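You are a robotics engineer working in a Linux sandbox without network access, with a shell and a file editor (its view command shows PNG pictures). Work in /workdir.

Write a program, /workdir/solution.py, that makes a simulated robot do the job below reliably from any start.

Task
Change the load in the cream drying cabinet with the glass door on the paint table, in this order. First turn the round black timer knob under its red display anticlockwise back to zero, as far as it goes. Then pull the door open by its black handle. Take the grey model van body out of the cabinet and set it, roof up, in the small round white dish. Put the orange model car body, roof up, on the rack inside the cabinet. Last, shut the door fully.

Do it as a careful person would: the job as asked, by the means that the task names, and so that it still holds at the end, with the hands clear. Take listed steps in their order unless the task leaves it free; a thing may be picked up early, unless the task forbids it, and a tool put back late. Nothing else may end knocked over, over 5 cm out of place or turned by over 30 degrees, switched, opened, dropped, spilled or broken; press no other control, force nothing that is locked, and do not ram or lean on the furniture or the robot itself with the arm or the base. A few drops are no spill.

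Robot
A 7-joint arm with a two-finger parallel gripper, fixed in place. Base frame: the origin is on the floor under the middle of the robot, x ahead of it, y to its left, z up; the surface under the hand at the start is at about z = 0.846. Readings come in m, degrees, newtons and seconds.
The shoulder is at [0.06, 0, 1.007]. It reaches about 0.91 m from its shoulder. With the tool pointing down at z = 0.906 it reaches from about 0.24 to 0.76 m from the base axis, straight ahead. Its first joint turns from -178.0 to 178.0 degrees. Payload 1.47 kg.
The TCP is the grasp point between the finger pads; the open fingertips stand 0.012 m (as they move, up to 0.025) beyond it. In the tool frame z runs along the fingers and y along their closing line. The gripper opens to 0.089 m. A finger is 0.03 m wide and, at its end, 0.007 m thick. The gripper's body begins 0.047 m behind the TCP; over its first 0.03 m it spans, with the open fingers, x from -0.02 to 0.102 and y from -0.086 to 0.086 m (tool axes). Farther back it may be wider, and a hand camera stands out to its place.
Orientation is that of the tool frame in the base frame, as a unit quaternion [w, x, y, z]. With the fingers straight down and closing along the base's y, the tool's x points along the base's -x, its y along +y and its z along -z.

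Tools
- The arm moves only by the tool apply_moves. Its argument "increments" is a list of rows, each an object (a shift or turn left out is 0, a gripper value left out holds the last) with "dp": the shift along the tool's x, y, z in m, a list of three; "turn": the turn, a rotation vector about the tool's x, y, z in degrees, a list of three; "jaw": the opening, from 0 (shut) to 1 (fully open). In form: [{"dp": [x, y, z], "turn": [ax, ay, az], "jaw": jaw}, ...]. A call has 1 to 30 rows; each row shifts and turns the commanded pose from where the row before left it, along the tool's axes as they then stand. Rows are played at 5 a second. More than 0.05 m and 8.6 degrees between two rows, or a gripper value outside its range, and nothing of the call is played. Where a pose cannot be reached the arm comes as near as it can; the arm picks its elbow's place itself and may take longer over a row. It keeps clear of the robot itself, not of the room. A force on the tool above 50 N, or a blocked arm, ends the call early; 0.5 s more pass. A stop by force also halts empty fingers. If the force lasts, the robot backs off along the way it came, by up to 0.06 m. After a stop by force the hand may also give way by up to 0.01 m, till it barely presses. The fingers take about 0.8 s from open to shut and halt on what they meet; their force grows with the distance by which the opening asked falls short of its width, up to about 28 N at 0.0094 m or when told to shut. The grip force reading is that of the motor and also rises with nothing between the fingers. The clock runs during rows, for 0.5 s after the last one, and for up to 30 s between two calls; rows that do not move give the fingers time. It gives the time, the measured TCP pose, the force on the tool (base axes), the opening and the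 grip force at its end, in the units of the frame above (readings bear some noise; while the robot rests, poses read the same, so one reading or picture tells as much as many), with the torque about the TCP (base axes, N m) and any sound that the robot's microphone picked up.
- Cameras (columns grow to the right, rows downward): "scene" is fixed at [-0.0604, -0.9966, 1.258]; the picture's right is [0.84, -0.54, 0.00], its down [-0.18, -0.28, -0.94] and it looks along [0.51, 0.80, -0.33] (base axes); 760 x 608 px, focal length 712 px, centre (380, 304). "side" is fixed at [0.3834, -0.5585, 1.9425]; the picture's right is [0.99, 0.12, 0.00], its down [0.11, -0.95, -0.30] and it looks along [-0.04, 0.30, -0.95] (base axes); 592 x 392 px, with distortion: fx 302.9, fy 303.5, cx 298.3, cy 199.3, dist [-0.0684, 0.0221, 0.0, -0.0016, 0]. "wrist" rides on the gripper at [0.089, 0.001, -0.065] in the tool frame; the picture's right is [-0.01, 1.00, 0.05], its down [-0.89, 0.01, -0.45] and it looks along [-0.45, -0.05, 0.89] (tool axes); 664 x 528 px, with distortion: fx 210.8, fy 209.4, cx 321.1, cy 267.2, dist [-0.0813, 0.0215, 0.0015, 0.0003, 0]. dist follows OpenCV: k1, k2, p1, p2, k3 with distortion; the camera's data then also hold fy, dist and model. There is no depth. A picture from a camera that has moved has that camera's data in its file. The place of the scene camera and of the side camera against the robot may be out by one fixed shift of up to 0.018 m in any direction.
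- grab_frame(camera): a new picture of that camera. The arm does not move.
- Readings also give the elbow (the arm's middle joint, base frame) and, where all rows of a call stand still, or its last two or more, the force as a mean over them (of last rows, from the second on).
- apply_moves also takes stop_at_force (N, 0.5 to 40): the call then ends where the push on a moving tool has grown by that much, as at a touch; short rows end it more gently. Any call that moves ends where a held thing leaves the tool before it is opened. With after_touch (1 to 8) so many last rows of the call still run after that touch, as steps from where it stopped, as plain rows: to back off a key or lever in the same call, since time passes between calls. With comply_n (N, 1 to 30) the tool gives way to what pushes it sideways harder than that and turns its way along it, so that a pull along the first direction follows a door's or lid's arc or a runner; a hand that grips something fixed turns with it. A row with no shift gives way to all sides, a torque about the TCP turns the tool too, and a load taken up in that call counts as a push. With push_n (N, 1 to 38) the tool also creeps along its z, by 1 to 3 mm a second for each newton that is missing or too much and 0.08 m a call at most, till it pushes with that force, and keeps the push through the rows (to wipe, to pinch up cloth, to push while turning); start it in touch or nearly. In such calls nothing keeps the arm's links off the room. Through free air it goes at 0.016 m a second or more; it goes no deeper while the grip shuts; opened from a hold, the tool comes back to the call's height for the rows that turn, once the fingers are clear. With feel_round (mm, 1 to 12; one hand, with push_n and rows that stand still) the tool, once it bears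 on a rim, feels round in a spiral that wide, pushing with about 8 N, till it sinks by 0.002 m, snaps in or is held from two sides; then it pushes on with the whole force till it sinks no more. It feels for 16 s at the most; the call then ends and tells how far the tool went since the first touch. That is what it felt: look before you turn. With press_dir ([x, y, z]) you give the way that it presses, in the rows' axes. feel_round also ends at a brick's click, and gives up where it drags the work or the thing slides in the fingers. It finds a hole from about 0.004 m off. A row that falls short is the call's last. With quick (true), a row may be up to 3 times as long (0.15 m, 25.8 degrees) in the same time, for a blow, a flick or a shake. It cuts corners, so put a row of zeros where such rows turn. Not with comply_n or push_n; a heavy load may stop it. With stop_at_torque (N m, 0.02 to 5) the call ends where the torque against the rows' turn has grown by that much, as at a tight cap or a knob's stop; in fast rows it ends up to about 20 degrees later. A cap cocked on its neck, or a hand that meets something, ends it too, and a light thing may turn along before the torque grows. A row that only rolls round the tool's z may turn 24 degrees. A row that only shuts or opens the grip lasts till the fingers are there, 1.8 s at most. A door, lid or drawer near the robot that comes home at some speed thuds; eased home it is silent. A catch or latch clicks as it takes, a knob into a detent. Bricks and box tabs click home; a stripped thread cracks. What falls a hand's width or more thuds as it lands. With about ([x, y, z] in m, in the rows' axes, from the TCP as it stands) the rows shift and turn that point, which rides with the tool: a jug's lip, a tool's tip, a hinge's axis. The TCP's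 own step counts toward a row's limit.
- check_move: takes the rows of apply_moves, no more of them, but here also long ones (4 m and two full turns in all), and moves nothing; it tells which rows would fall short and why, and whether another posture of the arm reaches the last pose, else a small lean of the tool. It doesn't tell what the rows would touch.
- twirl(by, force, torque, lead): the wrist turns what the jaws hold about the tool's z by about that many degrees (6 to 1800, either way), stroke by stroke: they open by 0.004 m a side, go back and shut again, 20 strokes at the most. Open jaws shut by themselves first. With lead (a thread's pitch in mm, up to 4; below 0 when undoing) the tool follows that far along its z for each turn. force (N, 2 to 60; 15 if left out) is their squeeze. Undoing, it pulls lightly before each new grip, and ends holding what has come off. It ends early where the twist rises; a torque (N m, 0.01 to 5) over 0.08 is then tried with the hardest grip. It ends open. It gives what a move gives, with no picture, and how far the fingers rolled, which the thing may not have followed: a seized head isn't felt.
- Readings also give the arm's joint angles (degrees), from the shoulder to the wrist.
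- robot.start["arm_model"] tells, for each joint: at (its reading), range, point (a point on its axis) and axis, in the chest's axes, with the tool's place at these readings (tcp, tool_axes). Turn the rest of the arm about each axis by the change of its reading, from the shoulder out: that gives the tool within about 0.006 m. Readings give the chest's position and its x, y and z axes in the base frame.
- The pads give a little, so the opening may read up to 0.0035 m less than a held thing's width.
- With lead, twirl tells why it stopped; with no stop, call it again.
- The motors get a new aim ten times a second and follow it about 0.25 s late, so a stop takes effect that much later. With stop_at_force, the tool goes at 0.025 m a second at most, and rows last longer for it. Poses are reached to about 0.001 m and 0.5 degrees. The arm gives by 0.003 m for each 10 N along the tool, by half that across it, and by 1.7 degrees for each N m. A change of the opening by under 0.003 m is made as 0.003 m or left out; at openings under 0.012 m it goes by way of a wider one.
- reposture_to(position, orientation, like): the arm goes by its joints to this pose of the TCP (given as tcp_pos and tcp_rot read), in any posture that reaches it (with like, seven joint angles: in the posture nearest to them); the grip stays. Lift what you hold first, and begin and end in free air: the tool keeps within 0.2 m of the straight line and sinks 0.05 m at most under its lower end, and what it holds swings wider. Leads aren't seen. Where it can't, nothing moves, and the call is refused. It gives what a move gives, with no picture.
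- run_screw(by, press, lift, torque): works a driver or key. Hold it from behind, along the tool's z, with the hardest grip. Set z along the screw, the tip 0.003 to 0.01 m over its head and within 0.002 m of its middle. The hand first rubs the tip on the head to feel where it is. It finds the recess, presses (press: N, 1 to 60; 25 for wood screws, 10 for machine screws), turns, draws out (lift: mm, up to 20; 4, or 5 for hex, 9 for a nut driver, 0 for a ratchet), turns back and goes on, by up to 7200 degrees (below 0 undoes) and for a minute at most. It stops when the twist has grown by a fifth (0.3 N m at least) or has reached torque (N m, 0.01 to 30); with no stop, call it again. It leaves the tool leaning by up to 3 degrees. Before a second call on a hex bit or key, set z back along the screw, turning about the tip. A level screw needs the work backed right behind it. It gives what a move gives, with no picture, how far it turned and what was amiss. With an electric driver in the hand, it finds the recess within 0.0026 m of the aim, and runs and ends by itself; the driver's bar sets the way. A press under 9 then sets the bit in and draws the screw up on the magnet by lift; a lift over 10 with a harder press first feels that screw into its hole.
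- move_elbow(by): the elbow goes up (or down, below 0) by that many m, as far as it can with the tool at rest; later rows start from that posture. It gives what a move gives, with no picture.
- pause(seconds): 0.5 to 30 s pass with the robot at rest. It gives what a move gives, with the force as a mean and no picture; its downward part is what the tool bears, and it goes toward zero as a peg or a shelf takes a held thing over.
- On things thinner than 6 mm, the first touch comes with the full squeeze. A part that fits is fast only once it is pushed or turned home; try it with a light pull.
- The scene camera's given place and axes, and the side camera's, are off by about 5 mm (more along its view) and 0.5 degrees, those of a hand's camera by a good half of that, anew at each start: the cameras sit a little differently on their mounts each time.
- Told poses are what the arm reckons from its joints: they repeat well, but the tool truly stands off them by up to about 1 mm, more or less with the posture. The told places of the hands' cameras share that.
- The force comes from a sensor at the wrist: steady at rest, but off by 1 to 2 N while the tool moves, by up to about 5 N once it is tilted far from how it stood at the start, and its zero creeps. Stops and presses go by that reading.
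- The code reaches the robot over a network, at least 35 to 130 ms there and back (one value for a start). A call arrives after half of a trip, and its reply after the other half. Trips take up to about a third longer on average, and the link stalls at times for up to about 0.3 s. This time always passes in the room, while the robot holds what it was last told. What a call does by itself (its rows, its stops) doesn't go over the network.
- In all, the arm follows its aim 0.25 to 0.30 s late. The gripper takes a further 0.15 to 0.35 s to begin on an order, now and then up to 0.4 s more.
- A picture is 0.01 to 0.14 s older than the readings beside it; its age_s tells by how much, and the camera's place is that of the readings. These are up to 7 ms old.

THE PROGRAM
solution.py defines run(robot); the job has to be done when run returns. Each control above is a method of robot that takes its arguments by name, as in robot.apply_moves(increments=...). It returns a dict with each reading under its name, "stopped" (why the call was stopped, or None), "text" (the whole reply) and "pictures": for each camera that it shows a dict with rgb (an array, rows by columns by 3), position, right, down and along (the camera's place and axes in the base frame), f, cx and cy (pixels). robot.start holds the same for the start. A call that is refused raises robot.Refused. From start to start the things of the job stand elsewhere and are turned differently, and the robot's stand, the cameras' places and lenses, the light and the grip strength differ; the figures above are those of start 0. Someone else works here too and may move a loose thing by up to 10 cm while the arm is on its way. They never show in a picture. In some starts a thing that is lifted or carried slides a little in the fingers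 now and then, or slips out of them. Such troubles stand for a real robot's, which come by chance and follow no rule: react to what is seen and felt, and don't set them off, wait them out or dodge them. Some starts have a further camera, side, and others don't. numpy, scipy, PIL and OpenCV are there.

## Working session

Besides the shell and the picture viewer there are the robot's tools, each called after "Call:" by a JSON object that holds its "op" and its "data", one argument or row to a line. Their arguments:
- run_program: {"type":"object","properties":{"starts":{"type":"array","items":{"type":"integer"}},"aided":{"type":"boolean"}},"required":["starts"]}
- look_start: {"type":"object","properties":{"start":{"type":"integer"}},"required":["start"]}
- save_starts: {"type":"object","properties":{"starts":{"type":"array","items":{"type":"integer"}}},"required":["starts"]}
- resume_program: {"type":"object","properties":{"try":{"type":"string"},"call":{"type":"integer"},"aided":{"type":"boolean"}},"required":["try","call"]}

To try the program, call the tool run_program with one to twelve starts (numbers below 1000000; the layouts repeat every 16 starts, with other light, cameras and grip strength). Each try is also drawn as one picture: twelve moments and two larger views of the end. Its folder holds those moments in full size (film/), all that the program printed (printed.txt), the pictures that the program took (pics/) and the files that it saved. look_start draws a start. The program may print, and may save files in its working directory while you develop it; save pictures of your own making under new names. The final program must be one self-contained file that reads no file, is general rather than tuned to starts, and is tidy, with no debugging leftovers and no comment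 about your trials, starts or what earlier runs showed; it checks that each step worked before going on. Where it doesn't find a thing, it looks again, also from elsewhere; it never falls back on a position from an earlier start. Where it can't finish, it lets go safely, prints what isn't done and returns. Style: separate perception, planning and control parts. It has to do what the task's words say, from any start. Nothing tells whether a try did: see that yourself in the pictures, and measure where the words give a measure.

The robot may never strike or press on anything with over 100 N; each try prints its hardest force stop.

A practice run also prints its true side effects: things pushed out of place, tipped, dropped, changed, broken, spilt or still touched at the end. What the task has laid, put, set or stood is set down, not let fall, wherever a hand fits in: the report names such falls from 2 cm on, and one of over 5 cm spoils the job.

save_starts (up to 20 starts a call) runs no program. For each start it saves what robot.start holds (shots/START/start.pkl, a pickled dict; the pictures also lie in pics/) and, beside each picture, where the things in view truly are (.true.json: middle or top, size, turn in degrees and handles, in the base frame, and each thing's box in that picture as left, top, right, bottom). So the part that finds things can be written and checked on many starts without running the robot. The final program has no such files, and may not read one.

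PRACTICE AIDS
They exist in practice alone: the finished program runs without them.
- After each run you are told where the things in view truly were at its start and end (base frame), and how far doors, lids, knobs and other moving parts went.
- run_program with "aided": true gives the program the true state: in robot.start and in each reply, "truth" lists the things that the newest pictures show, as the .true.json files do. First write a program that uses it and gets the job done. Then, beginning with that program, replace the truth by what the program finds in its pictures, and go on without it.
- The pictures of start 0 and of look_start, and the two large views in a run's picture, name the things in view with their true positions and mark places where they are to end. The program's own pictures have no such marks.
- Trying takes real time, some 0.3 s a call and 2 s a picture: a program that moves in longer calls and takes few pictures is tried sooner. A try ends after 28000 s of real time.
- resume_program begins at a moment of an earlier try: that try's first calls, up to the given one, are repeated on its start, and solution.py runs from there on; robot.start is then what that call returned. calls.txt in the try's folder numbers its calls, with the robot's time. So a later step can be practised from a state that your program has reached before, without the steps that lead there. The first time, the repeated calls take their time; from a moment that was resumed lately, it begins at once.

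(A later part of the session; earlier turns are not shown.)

Call:
{"op": "run_program", "data": {
  "starts": [0,2,5,15],
  "aided": true
}}

```text
start 0: the program ran to its end; ended at 319 s after 178 calls; force stops 0; side effects: none; picture: runs/006_start0/film.png
truly, at the start (base frame, m): drying cabinet timer middle [0.619, -0.307, 0.966], turned to 60.0 degrees (shut 0.0, open 100.0); drying cabinet door middle [0.602, -0.14, 0.971], turned to 0.0 degrees (shut 0.0, open 110.0); primed van body shell middle [0.654, -0.167, 0.934], turned 6.0 degrees; decal dish middle [0.555, -0.585, 0.862], turned 96.0 degrees; wagon body shell middle [0.356, -0.593, 0.856], turned 28.0 degrees; drying cabinet rack top [0.701, -0.132, 0.92], turned -84.0 degrees; bare race car body shell middle [0.329, 0.172, 0.854], turned 26.0 degrees; tank relief valve middle [0.612, 0.185, 0.918], slid to -0.0 (shut 0.0, open 0.008); compressor switch middle [0.624, 0.297, 1.018], turned to -12.0 degrees (shut -12.0, open 12.0); bare coupe body shell middle [0.301, 0.25, 0.855], turned 16.0 degrees; airbrush trigger middle [0.348, 0.387, 0.947], slid to -0.0 (shut 0.0, open 0.004); compressor middle [0.689, 0.278, 0.97], turned -84.0 degrees
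truly, at the end (base frame, m): drying cabinet timer middle [0.619, -0.307, 0.966], turned to 0.1 degrees (shut 0.0, open 100.0); drying cabinet door middle [0.602, -0.14, 0.971], turned to 0.0 degrees (shut 0.0, open 110.0); primed van body shell middle [0.557, -0.585, 0.864], turned -21.0 degrees; decal dish middle [0.555, -0.585, 0.862], turned 96.0 degrees; wagon body shell middle [0.692, -0.144, 0.93], turned 6.0 degrees; drying cabinet rack top [0.701, -0.132, 0.92], turned -84.0 degrees; drying cabinet middle [0.725, -0.17, 0.964], turned -84.0 degrees; drying cabinet start button middle [0.627, -0.323, 0.896], slid to -0.0 (shut 0.0, open 0.002); paint jar middle [0.871, -0.21, 1.293], turned -81.0 degrees; paint jar middle [0.872, -0.314, 1.293], turned -79.0 degrees; paint jar middle [0.878, -0.261, 1.293], turned -66.0 degrees; paint jar cap middle [0.871, -0.21, 1.316], turned -81.0 degrees; paint jar middle [0.871, -0.157, 1.293], turned -38.0 degrees; drying cabinet plug middle [0.903, -0.283, 1.147], turned -84.0 degrees; paint jar cap middle [0.872, -0.314, 1.316], turned -79.0 degrees; paint jar cap middle [0.878, -0.261, 1.316], turned -66.0 degrees
truly, parts that move: drying cabinet timer turns from 0 (shut) to 100 (open) degrees: 60 at the start, 0.1 to 60.1 on the way, 0.1 at the end; drying cabinet door turns from 0 (shut) to 110 (open) degrees: 0 at the start, 0 to 92 on the way, 0 at the end; tank relief valve slides from 0 (shut) to 8 (open) mm: -0 at the start, -0 to -0 on the way, -0 at the end; compressor switch turns from -12 (shut) to 12 (open) degrees: -12 at the start, -12 to -12 on the way, -12 at the end; airbrush trigger slides from 0 (shut) to 4 (open) mm: -0 at the start, -0 to -0 on the way, -0 at the end; drying cabinet start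 button slides from 0 (shut) to 2 (open) mm: -0 at the start, -0 to -0 on the way, -0 at the end; ultrasonic start button slides from 0 (shut) to 2 (open) mm: -0 at the start, -0 to -0 on the way, -0 at the end; compressor fan turns from 0 (shut) to 360 (open) degrees: 0 at the start, 0 to 0 on the way, 0 at the end
cpu 15 pics 35

start 2: the program ran to its end; ended at 383 s after 199 calls; force stops 0; side effects: none; picture: runs/006_start2/film.png
truly, at the start (base frame, m): drying cabinet timer middle [0.394, -0.51, 0.979], turned to 60.0 degrees (shut 0.0, open 100.0); drying cabinet door middle [0.485, -0.357, 0.984], turned to 19.3 degrees (shut 0.0, open 110.0); primed van body shell middle [0.524, -0.448, 0.947], turned -45.0 degrees; decal dish middle [0.063, -0.511, 0.874], turned -43.0 degrees; wagon body shell middle [0.337, -0.337, 0.868], turned 109.0 degrees; drying cabinet rack top [0.581, -0.462, 0.933], turned -135.0 degrees; drying cabinet start button middle [0.387, -0.526, 0.909], slid to -0.0 (shut 0.0, open 0.002); ultrasonic start button middle [0.198, -0.724, 0.904], slid to -0.0 (shut 0.0, open 0.002)
truly, at the end (base frame, m): drying cabinet timer middle [0.394, -0.509, 0.979], turned to 0.1 degrees (shut 0.0, open 100.0); drying cabinet door middle [0.511, -0.39, 0.984], turned to 0.0 degrees (shut 0.0, open 110.0); primed van body shell middle [0.062, -0.511, 0.877], turned -59.0 degrees; decal dish middle [0.063, -0.511, 0.874], turned -43.0 degrees; wagon body shell middle [0.573, -0.469, 0.942], turned 136.0 degrees; drying cabinet rack top [0.581, -0.462, 0.933], turned -135.0 degrees; drying cabinet middle [0.567, -0.505, 0.976], turned -135.0 degrees; drying cabinet start button middle [0.387, -0.526,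 0.909], slid to -0.0 (shut 0.0, open 0.002); paint jar middle [0.59, -0.672, 1.306], turned -158.0 degrees; paint jar cap middle [0.59, -0.672, 1.329], turned -158.0 degrees; paint jar middle [0.55, -0.711, 1.306], turned -118.0 degrees; paint jar middle [0.634, -0.645, 1.306], turned -159.0 degrees; drying cabinet plug middle [0.593, -0.714, 1.159], turned -135.0 degrees; paint jar cap middle [0.55, -0.711, 1.329], turned -118.0 degrees; paint jar cap middle [0.634, -0.645, 1.329], turned -159.0 degrees; paint jar middle [0.672, -0.61, 1.306], turned -157.0 degrees
truly, parts that move: drying cabinet timer turns from 0 (shut) to 100 (open) degrees: 60 at the start, -0 to 60 on the way, 0.1 at the end; drying cabinet door turns from 0 (shut) to 110 (open) degrees: 19.3 at the start, -0 to 91.9 on the way, 0 at the end; drying cabinet start button slides from 0 (shut) to 2 (open) mm: -0 at the start, -0 to -0 on the way, -0 at the end; ultrasonic start button slides from 0 (shut) to 2 (open) mm: -0 at the start, -0 to -0 on the way, -0 at the end; tank relief valve slides from 0 (shut) to 8 (open) mm: -0 at the start, -0 to -0 on the way, -0 at the end; airbrush trigger slides from 0 (shut) to 4 (open) mm: -0 at the start, -0 to -0 on the way, -0 at the end; compressor switch turns from -12 (shut) to 12 (open) degrees: -12 at the start, -12 to -12 on the way, -12 at the end; kettle lid turns from 0 (shut) to 82 (open) degrees: -0 at the start, -0 to -0 on the way, -0 at the end
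cpu 15 pics 37

start 5: the program ran to its end; ended at 299 s after 163 calls; force stops 0; side effects: none; picture: runs/006_start5/film.png
truly, at the start (base frame, m): drying cabinet timer middle [0.392, -0.57, 0.965], turned to 60.0 degrees (shut 0.0, open 100.0); drying cabinet door middle [0.5, -0.438, 0.97], turned to 11.9 degrees (shut 0.0, open 110.0); primed van body shell middle [0.526, -0.518, 0.933], turned -48.0 degrees; decal dish middle [0.087, -0.637, 0.86], turned -7.0 degrees; wagon body shell middle [0.231, -0.361, 0.854], turned 117.0 degrees
truly, at the end (base frame, m): drying cabinet timer middle [0.392, -0.57, 0.965], turned to 0.1 degrees (shut 0.0, open 100.0); drying cabinet door middle [0.524, -0.274, 0.97], turned to 92.8 degrees (shut 0.0, open 110.0); primed van body shell middle [0.087, -0.637, 0.863], turned -41.0 degrees; decal dish middle [0.087, -0.637, 0.86], turned -7.0 degrees; wagon body shell middle [0.568, -0.532, 0.928], turned 132.0 degrees; drying cabinet rack top [0.582, -0.535, 0.919], turned -138.0 degrees; drying cabinet start button middle [0.384, -0.587, 0.895], slid to -0.0 (shut 0.0, open 0.002); drying cabinet middle [0.565, -0.577, 0.962], turned -138.0 degrees; drying cabinet cord middle [0.568, -0.771, 0.964]; drying cabinet plug middle [0.578, -0.787, 1.145], turned -138.0 degrees; ultrasonic bath middle [0.282, -0.801, 0.917], turned -138.0 degrees; tank relief valve middle [0.787, -0.277, 0.917], slid to -0.0 (shut 0.0, open 0.008); ultrasonic start button middle [0.183, -0.771, 0.89], slid to -0.0 (shut 0.0, open 0.002); paint jar middle [0.617, -0.715, 1.292], turned -150.0 degrees; paint jar middle [0.691, -0.643, 1.292], turned -147.0 degrees; paint jar middle [0.657, -0.683, 1.292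], turned -120.0 degrees
truly, parts that move: drying cabinet timer turns from 0 (shut) to 100 (open) degrees: 60 at the start, -0 to 60 on the way, 0.1 at the end; drying cabinet door turns from 0 (shut) to 110 (open) degrees: 11.9 at the start, 11.9 to 92.8 on the way, 92.8 at the end; drying cabinet start button slides from 0 (shut) to 2 (open) mm: -0 at the start, -0 to -0 on the way, -0 at the end; tank relief valve slides from 0 (shut) to 8 (open) mm: -0 at the start, -0 to -0 on the way, -0 at the end; ultrasonic start button slides from 0 (shut) to 2 (open) mm: -0 at the start, -0 to -0 on the way, -0 at the end; airbrush trigger slides from 0 (shut) to 4 (open) mm: -0 at the start, -0 to -0 on the way, -0 at the end; compressor switch turns from -12 (shut) to 12 (open) degrees: -12 at the start, -12 to -12 on the way, -12 at the end; compressor fan turns from 0 (shut) to 360 (open) degrees: 0 at the start, 0 to 0 on the way, 0 at the end
Stopped: the hand can't get at the door's handle. Not done: shut the door.
cpu 15 pics 33

start 15: the program ran to its end; ended at 342 s after 188 calls; force stops 0; side effects: none; picture: runs/006_start15/film.png
truly, at the start (base frame, m): drying cabinet timer middle [0.545, 0.372, 0.974], turned to 60.0 degrees (shut 0.0, open 100.0); drying cabinet door middle [0.397, 0.463, 0.979], turned to 16.2 degrees (shut 0.0, open 110.0); primed van body shell middle [0.482, 0.501, 0.942], turned 46.0 degrees; decal dish middle [0.482, 0.265, 0.869], turned 72.0 degrees; wagon body shell middle [0.344, 0.142, 0.863], turned 176.0 degrees; drying cabinet rack top [0.495, 0.558, 0.928], turned -44.0 degrees; drying cabinet start button middle [0.562, 0.365, 0.904], slid to -0.0 (shut 0.0, open 0.002); drying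 cabinet middle [0.537, 0.545, 0.971], turned -44.0 degrees; ultrasonic start button middle [0.763, 0.18, 0.899], slid to -0.0 (shut 0.0, open 0.002); ultrasonic bath middle [0.784, 0.281, 0.926], turned -44.0 degrees
truly, at the end (base frame, m): drying cabinet timer middle [0.545, 0.372, 0.974], turned to 0.1 degrees (shut 0.0, open 100.0); drying cabinet door middle [0.424, 0.487, 0.979], turned to 0.0 degrees (shut 0.0, open 110.0); primed van body shell middle [0.482, 0.265, 0.872], turned 1.0 degrees; decal dish middle [0.482, 0.265, 0.869], turned 72.0 degrees; wagon body shell middle [0.5, 0.551, 0.937], turned 47.0 degrees; drying cabinet rack top [0.495, 0.558, 0.928], turned -44.0 degrees; drying cabinet middle [0.537, 0.545, 0.971], turned -44.0 degrees; drying cabinet start button middle [0.562, 0.365, 0.904], slid to -0.0 (shut 0.0, open 0.002); paint jar middle [0.671, 0.608, 1.301], turned -56.0 degrees; paint jar middle [0.632, 0.641, 1.301], turned -53.0 degrees; paint jar cap middle [0.671, 0.608, 1.324], turned -56.0 degrees; paint jar middle [0.713, 0.578, 1.301], turned -9.0 degrees; paint jar cap middle [0.632, 0.641, 1.324], turned -53.0 degrees; drying cabinet plug middle [0.746, 0.575, 1.154], turned -44.0 degrees; paint jar cap middle [0.713, 0.578, 1.324], turned -9.0 degrees; paint jar middle [0.603, 0.686, 1.301], turned -8.0 degrees
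truly, parts that move: drying cabinet timer turns from 0 (shut) to 100 (open) degrees: 60 at the start, -0 to 60 on the way, 0.1 at the end; drying cabinet door turns from 0 (shut) to 110 (open) degrees: 16.2 at the start, -0 to 91.4 on the way, 0 at the end; drying cabinet start button slides from 0 (shut) to 2 (open) mm: -0 at the start, -0 to -0 on the way, -0 at the end; ultrasonic start button slides from 0 (shut) to 2 (open) mm: -0 at the start, -0 to -0 on the way, -0 at the end; tank relief valve slides from 0 (shut) to 8 (open) mm: -0 at the start, -0 to -0 on the way, -0 at the end; airbrush trigger slides from 0 (shut) to 4 (open) mm: -0 at the start, -0 to -0 on the way, -0 at the end
cpu 15 pics 35
```

```bash
cd /workdir; for d in runs/00[6-9]*; do echo $d; uniq $d/out.log | sed 's/stopped in row [0-9]*: the//; s/changed by as much as was ask//' | tr '\n' ';' | tr -s ' '; echo; done
```

```text
runs/006_start0
dish [-0.101 -0.27 0. ];car [-0.3 -0.258 0.01 ] 22 0;knob 60.0; #25 click ; #26 torque grew by the amount asked; the commanded click ;knob 0.2;door 0.0;door 92.0;dish [-0.101 -0.27 0. ];van [0.04 0.136 0.088] 0 0;PICK van pitch 41 gripcost 0.34 to [-0.101 -0.27 0.021];van [0.04 0.136 0.088] 0 0;dish [-0.101 -0.27 0. ]; #80 force on the tool ;van [-0.099 -0.27 0.018] -27 0;car [-0.3 -0.258 0.01 ] 22 0;PICK car pitch 47 gripcost 0.34 to [0.027 0.155 0.084];car [-0.3 -0.258 0.01 ] 22 0;dish [-0.101 -0.27 0. ]; #110 force on the tool ;car [0.026 0.155 0.084] 0 0;PICK car pitch 22 gripcost 0.00 to [0.08 0.155 0.084];car [0.026 0.155 0.084] 0 0;dish [-0.101 -0.27 0. ]; #135 force on the tool ;car [0.08 0.155 0.084] 0 0;door 92.0;door 25.5; #173 force on the tool click ;door 0.0;
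runs/006_start15
dish [-0.131 -0.027 0. ];car [-0.315 -0.012 0.009] 129 0;knob 60.0; #31 click ; #32 click ;knob 0.0; #42 torque grew by the amount asked; the commanded p ;knob 0.2;door 16.2;door 91.4;dish [-0.131 -0.027 0. ];van [0.041 0.135 0.088] -1 0;PICK van pitch 41 gripcost 0.34 to [-0.131 -0.027 0.021];van [0.041 0.135 0.088] -1 0;dish [-0.131 -0.027 0. ]; #96 force on the tool ;van [-0.131 -0.027 0.018] -46 0;car [-0.315 -0.012 0.009] 129 0;PICK car pitch 52 gripcost 0.48 to [0.027 0.155 0.084];car [-0.315 -0.012 0.009] 129 0;dish [-0.131 -0.027 0. ]; #134 force on the tool ;car [0.026 0.156 0.083] 0 0;PICK car pitch 22 gripcost 0.00 to [0.09 0.155 0.084];car [0.026 0.156 0.083] 0 0;dish [-0.131 -0.027 0. ]; #163 force on the tool ;car [0.089 0.156 0.083] 0 0;door 91.4; #183 force on the tool click ;door 0.0;
runs/006_start2
dish [-0.245 -0.233 0. ];car [-0.171 0.083 0.009] 153 0;knob 60.0; #31 click ; #32 click ;knob 0.0; #54 torque grew by the amount asked; the commanded ;knob 0.4;door 19.3;door 91.9;dish [-0.245 -0.233 0. ];van [0.04 0.135 0.088] -1 0;PICK van pitch 41 gripcost 0.34 to [-0.245 -0.233 0.021];van [0.04 0.135 0.088] -1 0;dish [-0.245 -0.233 0. ]; #107 force on the tool ;van [-0.245 -0.234 0.018] -15 0;car [-0.171 0.083 0.009] 153 0;PICK car pitch 47 gripcost 0.34 to [0.027 0.155 0.084];car [-0.171 0.083 0.009] 153 0;dish [-0.245 -0.233 0. ]; #145 force on the tool ;car [0.026 0.155 0.083] 179 0;PICK car pitch 22 gripcost 0.00 to [0.09 0.155 0.084];car [0.026 0.155 0.083] 179 0;dish [-0.245 -0.233 0. ]; #170 force on the tool ;car [0.09 0.154 0.083] -180 0;door 91.9; #194 force on the tool click ;door 0.0;
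runs/006_start5
dish [-0.163 -0.273 0. ];car [-0.273 0.018 0.009] 165 0;knob 60.0; #30 click ; #31 click ;knob 0.0; #41 torque grew by the amount asked; the commanded p ;knob 0.1;door 11.9;door 92.8;dish [-0.163 -0.273 0. ];van [0.04 0.134 0.088] 0 0;PICK van pitch 41 gripcost 0.34 to [-0.163 -0.273 0.021];van [0.04 0.134 0.088] 0 0;dish [-0.163 -0.273 0. ]; #90 force on the tool ;van [-0.163 -0.273 0.018] 7 0;car [-0.273 0.018 0.009] 165 0;PICK car pitch 47 gripcost 0.18 to [0.027 0.155 0.084];car [-0.273 0.018 0.009] 165 0;dish [-0.163 -0.273 0. ]; #122 force on the tool ;car [0.027 0.155 0.083] 179 0;PICK car pitch 22 gripcost 0.00 to [0.08 0.155 0.084];car [0.027 0.155 0.083] 179 0;dish [-0.163 -0.273 0. ]; #154 force on the tool ;car [0.079 0.156 0.083] -180 0;Stopped: the hand can't get at the door's handle. Not done: shut the door.;
```

```bash
cd /workdir && ls -la . src dev && cat src/a_common.py
```

```text
.:
total 96
drwxr-xr-x  9 agent agent  4096 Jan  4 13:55 .
drwxr-xr-x 22 root  root   4096 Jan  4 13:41 ..
drwxr-xr-x  2 agent agent  4096 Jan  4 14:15 dev
drwxr-xr-x  2 agent agent  4096 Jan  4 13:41 pics
drwxr-xr-x 10 agent agent  4096 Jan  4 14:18 runs
drwxr-xr-x 22 agent agent  4096 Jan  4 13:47 shots
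-rw-r--r--  1 agent agent 53492 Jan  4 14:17 solution.py
drwxr-xr-x  2 agent agent  4096 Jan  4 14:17 src
drwxr-xr-x  3 agent agent  4096 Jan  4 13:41 start0
drwxr-xr-x  2 agent agent  4096 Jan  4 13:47 view

dev:
total 52
drwxr-xr-x 2 agent agent 4096 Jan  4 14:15 .
drwxr-xr-x 9 agent agent 4096 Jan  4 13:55 ..
-rw-r--r-- 1 agent agent 3983 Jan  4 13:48 base.py
-rw-r--r-- 1 agent agent 2057 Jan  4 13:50 cam.py
-rw-r--r-- 1 agent agent 1057 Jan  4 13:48 e1.py
-rw-r--r-- 1 agent agent 2612 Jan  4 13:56 e2.py
-rw-r--r-- 1 agent agent 1465 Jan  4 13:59 e3.py
-rw-r--r-- 1 agent agent  919 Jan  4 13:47 mont.py
-rw-r--r-- 1 agent agent 1970 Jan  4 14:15 spy.py
-rw-r--r-- 1 agent agent 1321 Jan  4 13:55 t1.py
-rw-r--r-- 1 agent agent 1093 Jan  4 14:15 t2.py
-rw-r--r-- 1 agent agent  269 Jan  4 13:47 tr.py
-rw-r--r-- 1 agent agent 1984 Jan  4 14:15 truth_eyes.py

src:
total 68
drwxr-xr-x 2 agent agent  4096 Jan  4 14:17 .
drwxr-xr-x 9 agent agent  4096 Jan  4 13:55 ..
-rw-r--r-- 1 agent agent  4140 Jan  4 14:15 a_common.py
-rw-r--r-- 1 agent agent 19011 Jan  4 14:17 c_plan.py
-rw-r--r-- 1 agent agent  8955 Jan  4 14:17 d_steps.py
-rw-r--r-- 1 agent agent  5739 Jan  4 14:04 e_ctrl.py
-rw-r--r-- 1 agent agent 11693 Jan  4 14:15 f_job.py
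"""Change the load of the drying cabinet: timer to zero, door open, van out into
the dish, orange car onto the rack, door shut.

Parts: geometry and the shapes of the things, perception, planning, control, the job.
Poses are 4 x 4 matrices in the base frame, lengths are in m and angles in degrees,
except for joint angles, which are in radians.
"""
from dataclasses import dataclass, replace
from itertools import islice, product

import cv2
import numpy as np
from scipy import ndimage
from scipy.optimize import least_squares
from scipy.spatial.transform import Rotation


class Trouble(Exception):
    """A step did not work."""


# =============================================================================
# Geometry
# =============================================================================

def shift(x=0.0, y=0.0, z=0.0):
    pose = np.eye(4)
    pose[:3, 3] = x, y, z
    return pose


def turn(x=0.0, y=0.0, z=0.0):
    """The pose that turns by a rotation vector."""
    pose = np.eye(4)
    pose[:3, :3] = cv2.Rodrigues(np.radians([x, y, z]))[0]
    return pose


def inverse(pose):
    return np.linalg.inv(pose)


def apply(pose, points):
    return np.asarray(points, float) @ pose[:3, :3].T + pose[:3, 3]


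def heading(vector):
    return float(np.degrees(np.arctan2(vector[1], vector[0])))


def wrap(angle, period=360.0):
    return (angle + period / 2) % period - period / 2


def unit(vectors):
    return vectors / (np.linalg.norm(vectors, axis=-1, keepdims=True) + 1e-12)


def step_between(start, end):
    """Shift and rotation vector from one pose to another, in the axes of the first."""
    step = inverse(start) @ end
    return step[:3, 3], Rotation.from_matrix(step[:3, :3]).as_rotvec(degrees=True)


def subdivide(way, length, angle):
    """The poses of a way, filled in so that no step is longer or turns more than given."""
    poses = [way[0]]
    for start, end in zip(way, way[1:]):
        move, spin = step_between(start, end)
        count = int(max(np.linalg.norm(move) / length, np.linalg.norm(spin) / angle)) + 1
        poses += [start @ shift(*move * k / count) @ turn(*spin * k / count)
                  for k in range(1, count + 1)]
    return poses


def aimed(azimuth, pitch):
    """Tool axes with the fingers along an azimuth, pitched below level, camera underneath."""
    return turn(z=azimuth) @ turn(y=90 + pitch)


# =============================================================================
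# Shapes of the things
# =============================================================================
# The cabinet's frame has its origin on the table, under the knob and in the plane
# of the front; x points into the cabinet, y to the left and z up.  The door's frame
# has its origin on the table under the hinge, and the same axes when it is shut.

CABINET_LEFT, CABINET_RIGHT, CABINET_DEPTH = 0.295, -0.045, 0.22
CABINET_FOOT, SILL, CEILING, CABINET_TOP = 0.015, 0.028, 0.222, 0.235
OPENING_LEFT, OPENING_RIGHT = 0.283, 0.045
DISPLAY, DISPLAY_SIZE = np.array([-0.001, 0.0, 0.19]), (0.058, 0.022)
KNOB_HEIGHT, KNOB_RADIUS, KNOB_DEPTH = 0.12, 0.014, 0.018
BUTTON, BUTTON_RADIUS = np.array([-0.003, -0.017, 0.05]), 0.0085
RACK_TOP, RACK_FRONT, RACK_BACK, RACK_MIDDLE = 0.074, 0.01, 0.208, 0.165
HINGE = (-0.015, 0.295)
DOOR_WIDTH, DOOR_THICKNESS, DOOR_RAIL = 0.248, 0.012, 0.028
HANDLE, HANDLE_WIDTH, HANDLE_LENGTH = np.array([-0.03, -0.232, 0.125]), 0.01, 0.09
DISH_RADIUS, DISH_HEIGHT, DISH_FLOOR = 0.055, 0.031, 0.007

JAW_MAX, JAW_TRAVEL = 0.089, 0.048
JAW_RELEASE = 0.012  # the jaws open by this much to let a shell go
FINGER_HALF_WIDTH = 0.016


@dataclass(frozen=True)
class Shell:
    """A model body.  Its frame is at its middle, x towards its nose and z towards its roof."""
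    name: str
    size: tuple


VAN = Shell("van", (0.073, 0.03, 0.028))
CAR = Shell("car", (0.08, 0.029, 0.019))


def fingertip(opening):
    """How far the fingertips stand beyond the TCP; they swing out as the jaws shut."""
    return float(np.sqrt(0.055 ** 2 - (opening / 2 - 0.009) ** 2)) - 0.03


def door_frame(cabinet, angle):
    return cabinet @ shift(*HINGE) @ turn(z=-angle)
```

```bash
cd /workdir && cat src/c_plan.py
```

```text
# =============================================================================
# Planning
# =============================================================================

class Chain:
    """The arm's kinematics, for many postures at once."""

    TURN_WEIGHT = 0.3
    FOLD_LIMIT = np.radians(162)  # beyond this the elbow or the wrist folds onto the arm

    def __init__(self, start):
        model = start["arm_model"]
        chest = shift(*start["chest position"])
        chest[:3, :3] = np.transpose(start["chest axes"])
        self.home = np.radians(model["at"])
        self.low, self.high = np.radians(model["range"]).T
        self.high[[3, 5]] = np.minimum(self.high[[3, 5]], self.FOLD_LIMIT)
        self.points = apply(chest, model["point"])
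        self.axes = unit(np.array(model["axis"]) @ chest[:3, :3].T)
        self.cross = np.array([np.cross(np.eye(3), axis) for axis in self.axes])
        tool = shift(*model["tcp"])
        tool[:3, :3] = Rotation.from_matrix(np.transpose(model["tool_axes"])).as_matrix()
        self.tool = chest @ tool
        self.shoulder = self.points[0]

    def forward(self, postures):
        """The tool poses, and a point on each joint's axis and its direction."""
        angles = (postures - self.home)[:, :, None, None]
        joints = np.tile(np.eye(4), (len(postures), 7, 1, 1))
        joints[..., :3, :3] += (np.sin(angles) * self.cross
                                + (1 - np.cos(angles)) * (self.cross @ self.cross))
        joints[..., :3, 3] = self.points - np.einsum("njab,jb->nja", joints[..., :3, :3],
                                                     self.points)
        for k in range(1, 7):
            joints[:, k] = joints[:, k - 1] @ joints[:, k]
        points = np.einsum("njab,jb->nja", joints[..., :3, :3], self.points) + joints[..., :3, 3]
        axes = np.einsum("njab,jb->nja", joints[..., :3, :3], self.axes)
        return joints[:, 6] @ self.tool, points, axes

    def solve(self, pose, postures, rounds):
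        """Move postures to a tool pose by the least joint motion, as the robot does.

        Gives the new postures and which of them arrived."""
        for _ in range(rounds):
            tools, points, axes = self.forward(postures)
            spin = Rotation.from_matrix(pose[:3, :3] @ tools[:, :3, :3].transpose(0, 2, 1))
            error = np.hstack([pose[:3, 3] - tools[:, :3, 3], spin.as_rotvec() * self.TURN_WEIGHT])
            rates = np.concatenate([np.cross(axes, tools[:, None, :3, 3] - points),
                                    axes * self.TURN_WEIGHT], axis=2)
            normal = rates.transpose(0, 2, 1) @ rates + 1e-5 * np.eye(6)
            step = (rates @ np.linalg.solve(normal, error[..., None]))[..., 0]
            step /= np.maximum(1, np.abs(step).max(axis=1, keepdims=True) / 0.4)
            postures = np.clip(postures + step, self.low, self.high)
        return postures, np.linalg.norm(error, axis=1) < 1e-3

    def slack(self, postures):
        """How far the joint that is nearest to its end still is from it."""
        return np.minimum(postures - self.low, self.high - postures).min(axis=1)


def ball_row(start, end, radius, count):
    return [(*point, radius) for point in np.linspace(start, end, count)]


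def hand_balls(opening):
    """The gripper with its cameras as balls (x, y, z, radius) in the tool frame."""
    tip, half = fingertip(opening), opening / 2
    balls = ball_row((0, 0, -0.13), (0, 0, -0.19), 0.04, 4)
    balls += ball_row((0.04, 0, -0.12), (0.085, 0, -0.09), 0.008, 4)
    for side in (-1, 1):
        pad = side * (half + 0.004)
        for x in (-0.0125, 0.0125):
            balls += ball_row((x, pad, tip - 0.003), (x, pad, tip - 0.04), 0.004, 5)
        knuckle = (0, side * (half + 0.032), tip - 0.082)
        balls += ball_row((0, pad, tip - 0.016), (0, pad, tip - 0.04), 0.01, 3)
        balls += ball_row((0, side * (half + 0.008), tip - 0.05), knuckle, 0.012, 4)
        balls += ball_row(knuckle, (0, side * 0.045, -0.085), 0.011, 3)[1:]
        balls += [(0, side * y, -0.07, 0.025) for y in (0.01, 0.029)]
        balls += [(0, side * 0.022, -0.09, 0.032), (0, side * 0.014, -0.115, 0.037)]
        balls += ball_row((-0.053, side * 0.012, -0.085), (-0.053, side * 0.012, -0.115), 0.007, 4)
        balls += [(x, side * 0.008, z, 0.011) for x, z in
                  ((0.096, -0.068), (0.084, -0.076), (0.104, -0.082), (0.092, -0.09))]
    return np.array(balls)


ROUGH_HAND = np.array([(0, 0.04, 0, 0.028), (0, -0.04, 0, 0.028), (0, 0, 0, 0.028),
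                       (0, 0.055, -0.055, 0.036), (0, -0.055, -0.055, 0.036),
                       (-0.01, 0, -0.1, 0.058), (0.093, 0, -0.08, 0.026), (0.06, 0, -0.105, 0.02)])


def place_balls(tools, balls):
    """The centres of balls that ride on the tool, for each tool pose."""
    return balls[:, :3] @ tools[:, :3, :3].transpose(0, 2, 1) + tools[:, None, :3, 3]


@dataclass
class Block:
    """An obstacle: a box between two corners in a frame, or that box swept round the z axis."""
    frame: np.ndarray
    low: tuple
    high: tuple
    swept: bool = False

    def distance(self, points):
        local = (points - self.frame[:3, 3]) @ self.frame[:3, :3]
        if self.swept:
            local[..., 0] = np.hypot(local[..., 0], local[..., 1])
        beyond = np.maximum(np.array(self.low) - local, local - np.array(self.high))
        return np.linalg.norm(np.maximum(beyond, 0), axis=-1) + np.minimum(beyond.max(axis=-1), 0)


def clearance(blocks, centres, radii):
    """The least gap between balls and obstacles, for each set of centres."""
    return np.min([(block.distance(centres) - radii).min(axis=-1) for block in blocks], axis=0)


def hand_clearance(blocks, way, opening):
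    balls = hand_balls(opening)
    tools = np.array(subdivide(way, 0.01, 5))
    return float(clearance(blocks, place_balls(tools, balls), balls[:, 3]).min())


class Scene:
    """What is known of the work place, and the obstacles that follow from it."""

    def __init__(self, cabinet):
        self.cabinet = cabinet
        self.door = 0.0
        self.dish = None
        self.shells = {}

    def local(self, pose):
        return (inverse(self.cabinet) @ pose)[:3, 3]

    def moved(self, pose, back=0.0, up=0.0):
        """A pose drawn back from the cabinet and raised."""
        return shift(*self.cabinet[:3, :3] @ (-back, 0, up)) @ pose

    def inside(self, pose):
        x, y, z = self.local(pose)
        return x > 0 and OPENING_RIGHT < y < OPENING_LEFT and z < CEILING

    def supports(self):
        """The surfaces that the shells rest on."""
        blocks = [Block(self.cabinet, (-0.47, -2, -0.1), (1, 2, 0)),
                  Block(self.cabinet, (RACK_FRONT, 0, 0), (1, CABINET_LEFT, RACK_TOP))]
        if self.dish is not None:
            blocks.append(Block(self.dish, (-1, -1, 0), (DISH_RADIUS, 1, DISH_FLOOR), swept=True))
        return blocks

    def things(self, without=()):
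        """The other obstacles.  Beside the cabinet and at the table's ends stands other gear."""
        right, left = CABINET_RIGHT, CABINET_LEFT
        boxes = [((0, -2, 0), (1, -0.1, 0.16)), ((0, left, 0), (1, 2, 0.26)),
                 ((-0.22, -2, 0), (1, -0.36, 0.16)), ((-0.35, -2, 0), (1, -0.55, 0.35)),
                 ((-0.35, 0.45, 0), (1, 2, 0.03)), ((-0.35, 0.62, 0), (1, 2, 0.14)),
                 ((-0.35, 0.8, 0), (1, 2, 0.7)), ((0.2, -2, 0), (1, 2, 2)),
                 ((0, right, 0), (1, OPENING_RIGHT, CABINET_TOP)),
                 ((0, OPENING_LEFT, 0), (1, left, CABINET_TOP)),
                 ((0, right, CEILING), (1, left, CABINET_TOP)), ((0, right, 0), (1, left, SILL)),
                 (BUTTON - BUTTON_RADIUS, BUTTON + BUTTON_RADIUS)]
        if "knob" not in without:
            boxes.append(((-KNOB_DEPTH, -KNOB_RADIUS, KNOB_HEIGHT - KNOB_RADIUS),
                          (0, KNOB_RADIUS, KNOB_HEIGHT + KNOB_RADIUS)))
        blocks = [Block(self.cabinet, low, high) for low, high in boxes]
        if "door" not in without:
            blocks += self.door_blocks(self.door)
        if self.dish is not None:
            blocks.append(Block(self.dish, (DISH_RADIUS - 0.005, -1, 0),
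                                (DISH_RADIUS, 1, DISH_HEIGHT), swept=True))
        for shell, pose in self.shells.items():
            if shell not in without:
                blocks.append(Block(pose, -np.array(shell.size) / 2, np.array(shell.size) / 2))
        return blocks

    def door_blocks(self, angle):
        door = door_frame(self.cabinet, angle)
        half = np.array([HANDLE_WIDTH, HANDLE_WIDTH, HANDLE_LENGTH]) / 2
        return [Block(door, (0, -DOOR_WIDTH, SILL), (DOOR_THICKNESS, 0, CEILING)),
                Block(door, HANDLE - half, (HANDLE + half) * (0, 1, 1))]

    def blocks(self, without=()):
        return self.supports() + self.things(without)


@dataclass
class Option:
    """One way to do a step: the tool's poses, beginning in free air, and what the links avoid."""
    cost: float
    way: list
    blocks: list
    details: object = None


@dataclass
class Approach:
    """How to get to the beginning of a way: a new posture, if one is needed, then tool poses."""
    cost: float
    posture: np.ndarray
    way: list


class Planner:
    """Chooses postures and joint routes that keep the arm's links off the room."""

    LINK_GAP = 0.012
    ROOMY_GAP = 0.05
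    JOINT_SLACK = np.radians(6)
    ROOMY_SLACK = np.radians(25)
    TRAVEL_GAP = 0.025
    PERCH_HEIGHT = 0.31
    REPOSTURE_COST = 0.4

    def __init__(self, chain):
        self.chain = chain
        self.random = np.random.default_rng(0)
        shoulder = shift(*chain.shoulder)
        self.stand = [Block(shoulder, (-0.35, -0.2, -1), (0.16, 0.2, -0.26)),
                      Block(shoulder, (-1, -1, -1), (-0.3, 1, 1)),
                      Block(shoulder, (-0.3, -0.2, -1), (-0.19, 0.2, 1))]

    def link_gap(self, postures, blocks, with_hand=False):
        """The least gap of the links to the room and to the robot itself, for each posture."""
        tools, points, axes = self.chain.forward(postures)
        shoulder, elbow, wrist = points[:, 0], points[:, 3], points[:, 5]
        upper = [(shoulder + axes[:, 2] * s, r) for s, r in ((0, 0.1), (0.09, 0.085), (0.18, 0.06))]
        column = [(shoulder - axes[:, 0] * s, 0.07) for s in (0.08, 0.15, 0.22)]
        middle = [(elbow + axes[:, 3] * s, 0.065) for s in (-0.045, 0.045)]
        middle += [(wrist - axes[:, 4] * s, 0.062) for s in (0.27, 0.2, 0.14)]
        outer = [(wrist - axes[:, 4] * 0.07, 0.065)]
        outer += [(wrist + axes[:, 5] * s, 0.05) for s in (-0.04, 0.04)]
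        outer += [(tools[:, :3, 3] - tools[:, :3, 2] * s, 0.045) for s in (0.2, 0.25)]
        hand = list(zip(place_balls(tools, ROUGH_HAND).transpose(1, 0, 2), ROUGH_HAND[:, 3]))

        def packed(balls):
            return np.stack([ball[0] for ball in balls], axis=1), np.array([b[1] for b in balls])

        room = clearance(blocks, *packed(upper[1:] + middle + outer + (hand if with_hand else [])))
        stand = clearance(self.stand, *packed(middle + outer + hand))
        (far, far_radii), (near, near_radii) = packed(outer + hand), packed(upper + column)
        own = np.linalg.norm(far[:, :, None] - near[:, None], axis=-1)
        own = (own - far_radii[:, None] - near_radii).min(axis=(1, 2))
        return np.minimum(room, 2 * np.minimum(stand, own) + self.LINK_GAP)

    def follow(self, postures, way, blocks, present=False):
        """Predict how the arm follows a way from each posture.

        Gives a cost for each (infinite where it can't) and the last postures.
        From the present posture it may go on as long as things get no tighter."""
        postures = postures.copy()
        gap, slack, rate = (np.full(len(postures), value) for value in (np.inf, np.inf, 0.0))
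        alive = np.arange(len(postures))
        least_gap, least_slack = self.LINK_GAP, self.JOINT_SLACK
        if present:
            least_gap = min(least_gap, self.link_gap(postures, blocks)[0] - 0.002)
            least_slack = min(least_slack, self.chain.slack(postures)[0] - 0.02)
        for pose in subdivide(way, 0.025, 6):
            new, arrived = self.chain.solve(pose, postures[alive], 3)
            rate[alive] = np.maximum(rate[alive], np.abs(new - postures[alive]).max(axis=1))
            gap[alive] = np.minimum(gap[alive], self.link_gap(new, blocks))
            slack[alive] = np.minimum(slack[alive], self.chain.slack(new))
            postures[alive] = new
            alive = alive[arrived & (gap[alive] > least_gap) & (rate[alive] < 0.35)
                          & (slack[alive] > least_slack)]
            if not len(alive):
                break
        cost = np.full(len(postures), np.inf)
        cost[alive] = (np.maximum(0, 1 - gap / self.ROOMY_GAP) + 2 * rate
                       + np.maximum(0, 1 - slack / self.ROOMY_SLACK))[alive]
        return cost, postures

    def postures_for(self, descent, blocks, option, now):
        """The postures from which the arm can come down and do an option, cheapest first."""
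        seeds = self.random.uniform(self.chain.low, self.chain.high, (150, 7)) * 0.85
        seeds[:30] = now + self.random.normal(0, 0.4, (30, 7))
        postures, arrived = self.chain.solve(descent[0], seeds, 25)
        postures = there = postures[arrived]
        cost = np.maximum(0, 1 - self.chain.slack(postures) / self.ROOMY_SLACK)
        for weight, way, avoided in ((0.5, descent, blocks), (1.0, option.way, option.blocks)):
            if not len(postures):
                return []
            more, there = self.follow(there, way, avoided)
            able = np.isfinite(more)
            postures, there, cost = postures[able], there[able], np.maximum(cost, weight * more)[able]
        cost += 0.05 * np.linalg.norm(postures - now, axis=1)
        return [(cost[k], postures[k]) for k in np.argsort(cost)]

    def clear_ways(self, scene, ways):
        """Those ways between two poses on which the hand keeps its distance."""
        blocks = scene.blocks()
        ends = [hand_clearance(blocks, [ways[0][k]], JAW_TRAVEL) for k in (0, -1)]
        needed = min(self.TRAVEL_GAP, min(ends) - 0.002)
        return (way for way in ways if hand_clearance(blocks, way, JAW_TRAVEL) > needed)

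    def links(self, scene, start, goal):
        """Ways of the tool from one pose to another: straight, or drawn back and raised."""
        ways = [[start, goal]]
        for back, height in product((0, 0.06), (0.12, 0.2, self.PERCH_HEIGHT)):
            out, down = ([pose, scene.moved(pose, back),
                          scene.moved(pose, back, max(0, height - scene.local(pose)[2]))]
                         for pose in (start, goal))
            ways.append(out + down[::-1])
        return self.clear_ways(scene, ways)

    def ascents(self, scene, pose):
        """Ways of the tool up to a perch above everything, where the arm can change posture."""
        lowest = hand_clearance([Block(scene.cabinet, (-2, -2, -1), (2, 2, 0))], [pose], JAW_TRAVEL)
        rise = max(0.0, self.PERCH_HEIGHT - lowest)
        return self.clear_ways(scene, [[pose, scene.moved(pose, back), scene.moved(pose, back, rise)]
                                       for back in (0, 0.05, 0.1, -0.05)])

    def approach(self, scene, pose, posture, option):
        """The best Approach to an option from the arm's present pose and posture, or None."""
        blocks, found = scene.blocks(), []
        for link in islice(self.links(scene, pose, option.way[0]), 2):
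            cost, there = self.follow(posture[None], link, blocks, present=True)
            if np.isfinite(cost[0]):
                rest = self.follow(there, option.way, option.blocks)[0][0]
                found.append(Approach(max(0.5 * cost[0], rest), None, link[1:]))
                break
        if not found or found[0].cost > self.REPOSTURE_COST + 0.3:
            for ascent in islice(self.ascents(scene, option.way[0]), 1):
                found += [Approach(cost + self.REPOSTURE_COST, perched, ascent[::-1]) for cost, perched
                          in self.postures_for(ascent[::-1], blocks, option, posture)[:1]]
        return min((a for a in found if np.isfinite(a.cost)), key=lambda a: a.cost, default=None)

    def choose(self, scene, pose, posture, options):
        """The option that is best in all, with its Approach, or None."""
        best, best_cost = None, np.inf
        for tried, option in enumerate(sorted(options, key=lambda option: option.cost)[:80]):
            if best_cost < option.cost + 0.45 + 0.06 * tried:
                break
            approach = self.approach(scene, pose, posture, option)
            if approach and option.cost + approach.cost < best_cost:
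                best, best_cost = (option, approach), option.cost + approach.cost
        return best

    def route(self, start, goal, blocks):
        """Postures from start to goal between which the joints can move straight, or None."""
        ends = self.link_gap(np.array([start, goal]), blocks, with_hand=True)

        def free(corners):
            line = np.vstack([np.linspace(a, b, int(np.abs(b - a).max() / 0.06) + 2)
                              for a, b in zip(corners, corners[1:])])
            needed = np.minimum(self.ROOMY_GAP, np.minimum(
                ends[0] - 0.003 + 0.04 * np.linalg.norm(line - start, axis=1),
                ends[1] - 0.003 + 0.04 * np.linalg.norm(line - goal, axis=1)))
            return all(np.all(self.link_gap(line[::k], blocks, with_hand=True) > needed[::k])
                       for k in (5, 1))

        if free([start, goal]):
            return self.in_short_legs([start, goal])
        low, high = self.chain.low + self.JOINT_SLACK, self.chain.high - self.JOINT_SLACK
        for spread, shares in product((0.15, 0.3, 0.5, 0.8), ([0.5], [0.1, 0.9], [0, 0.5, 1])):
            middles = start + np.outer(shares, goal - start)
            detours = [np.vstack([start, np.clip(self.random.normal(middles, spread), low, high),
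                                  goal]) for _ in range(150)]
            detours.sort(key=lambda corners: np.linalg.norm(np.diff(corners, axis=0), axis=1).sum())
            for corners in detours:
                if free(corners):
                    return self.in_short_legs(corners)
        return None

    def in_short_legs(self, corners):
        """Split a route until the tool goes nearly straight on each leg; leave out its start."""
        legs = []
        for start, end in zip(corners, corners[1:]):
            track = self.chain.forward(np.linspace(start, end, 11))[0][:, :3, 3]
            bulge = np.linalg.norm(track - np.linspace(track[0], track[-1], 11), axis=1).max()
            sag = track[[0, -1], 2].min() - track[:, 2].min()
            if bulge > 0.1 or sag > 0.025:
                legs += self.in_short_legs([start, (start + end) / 2, end])
            else:
                legs.append(end)
        return legs
```

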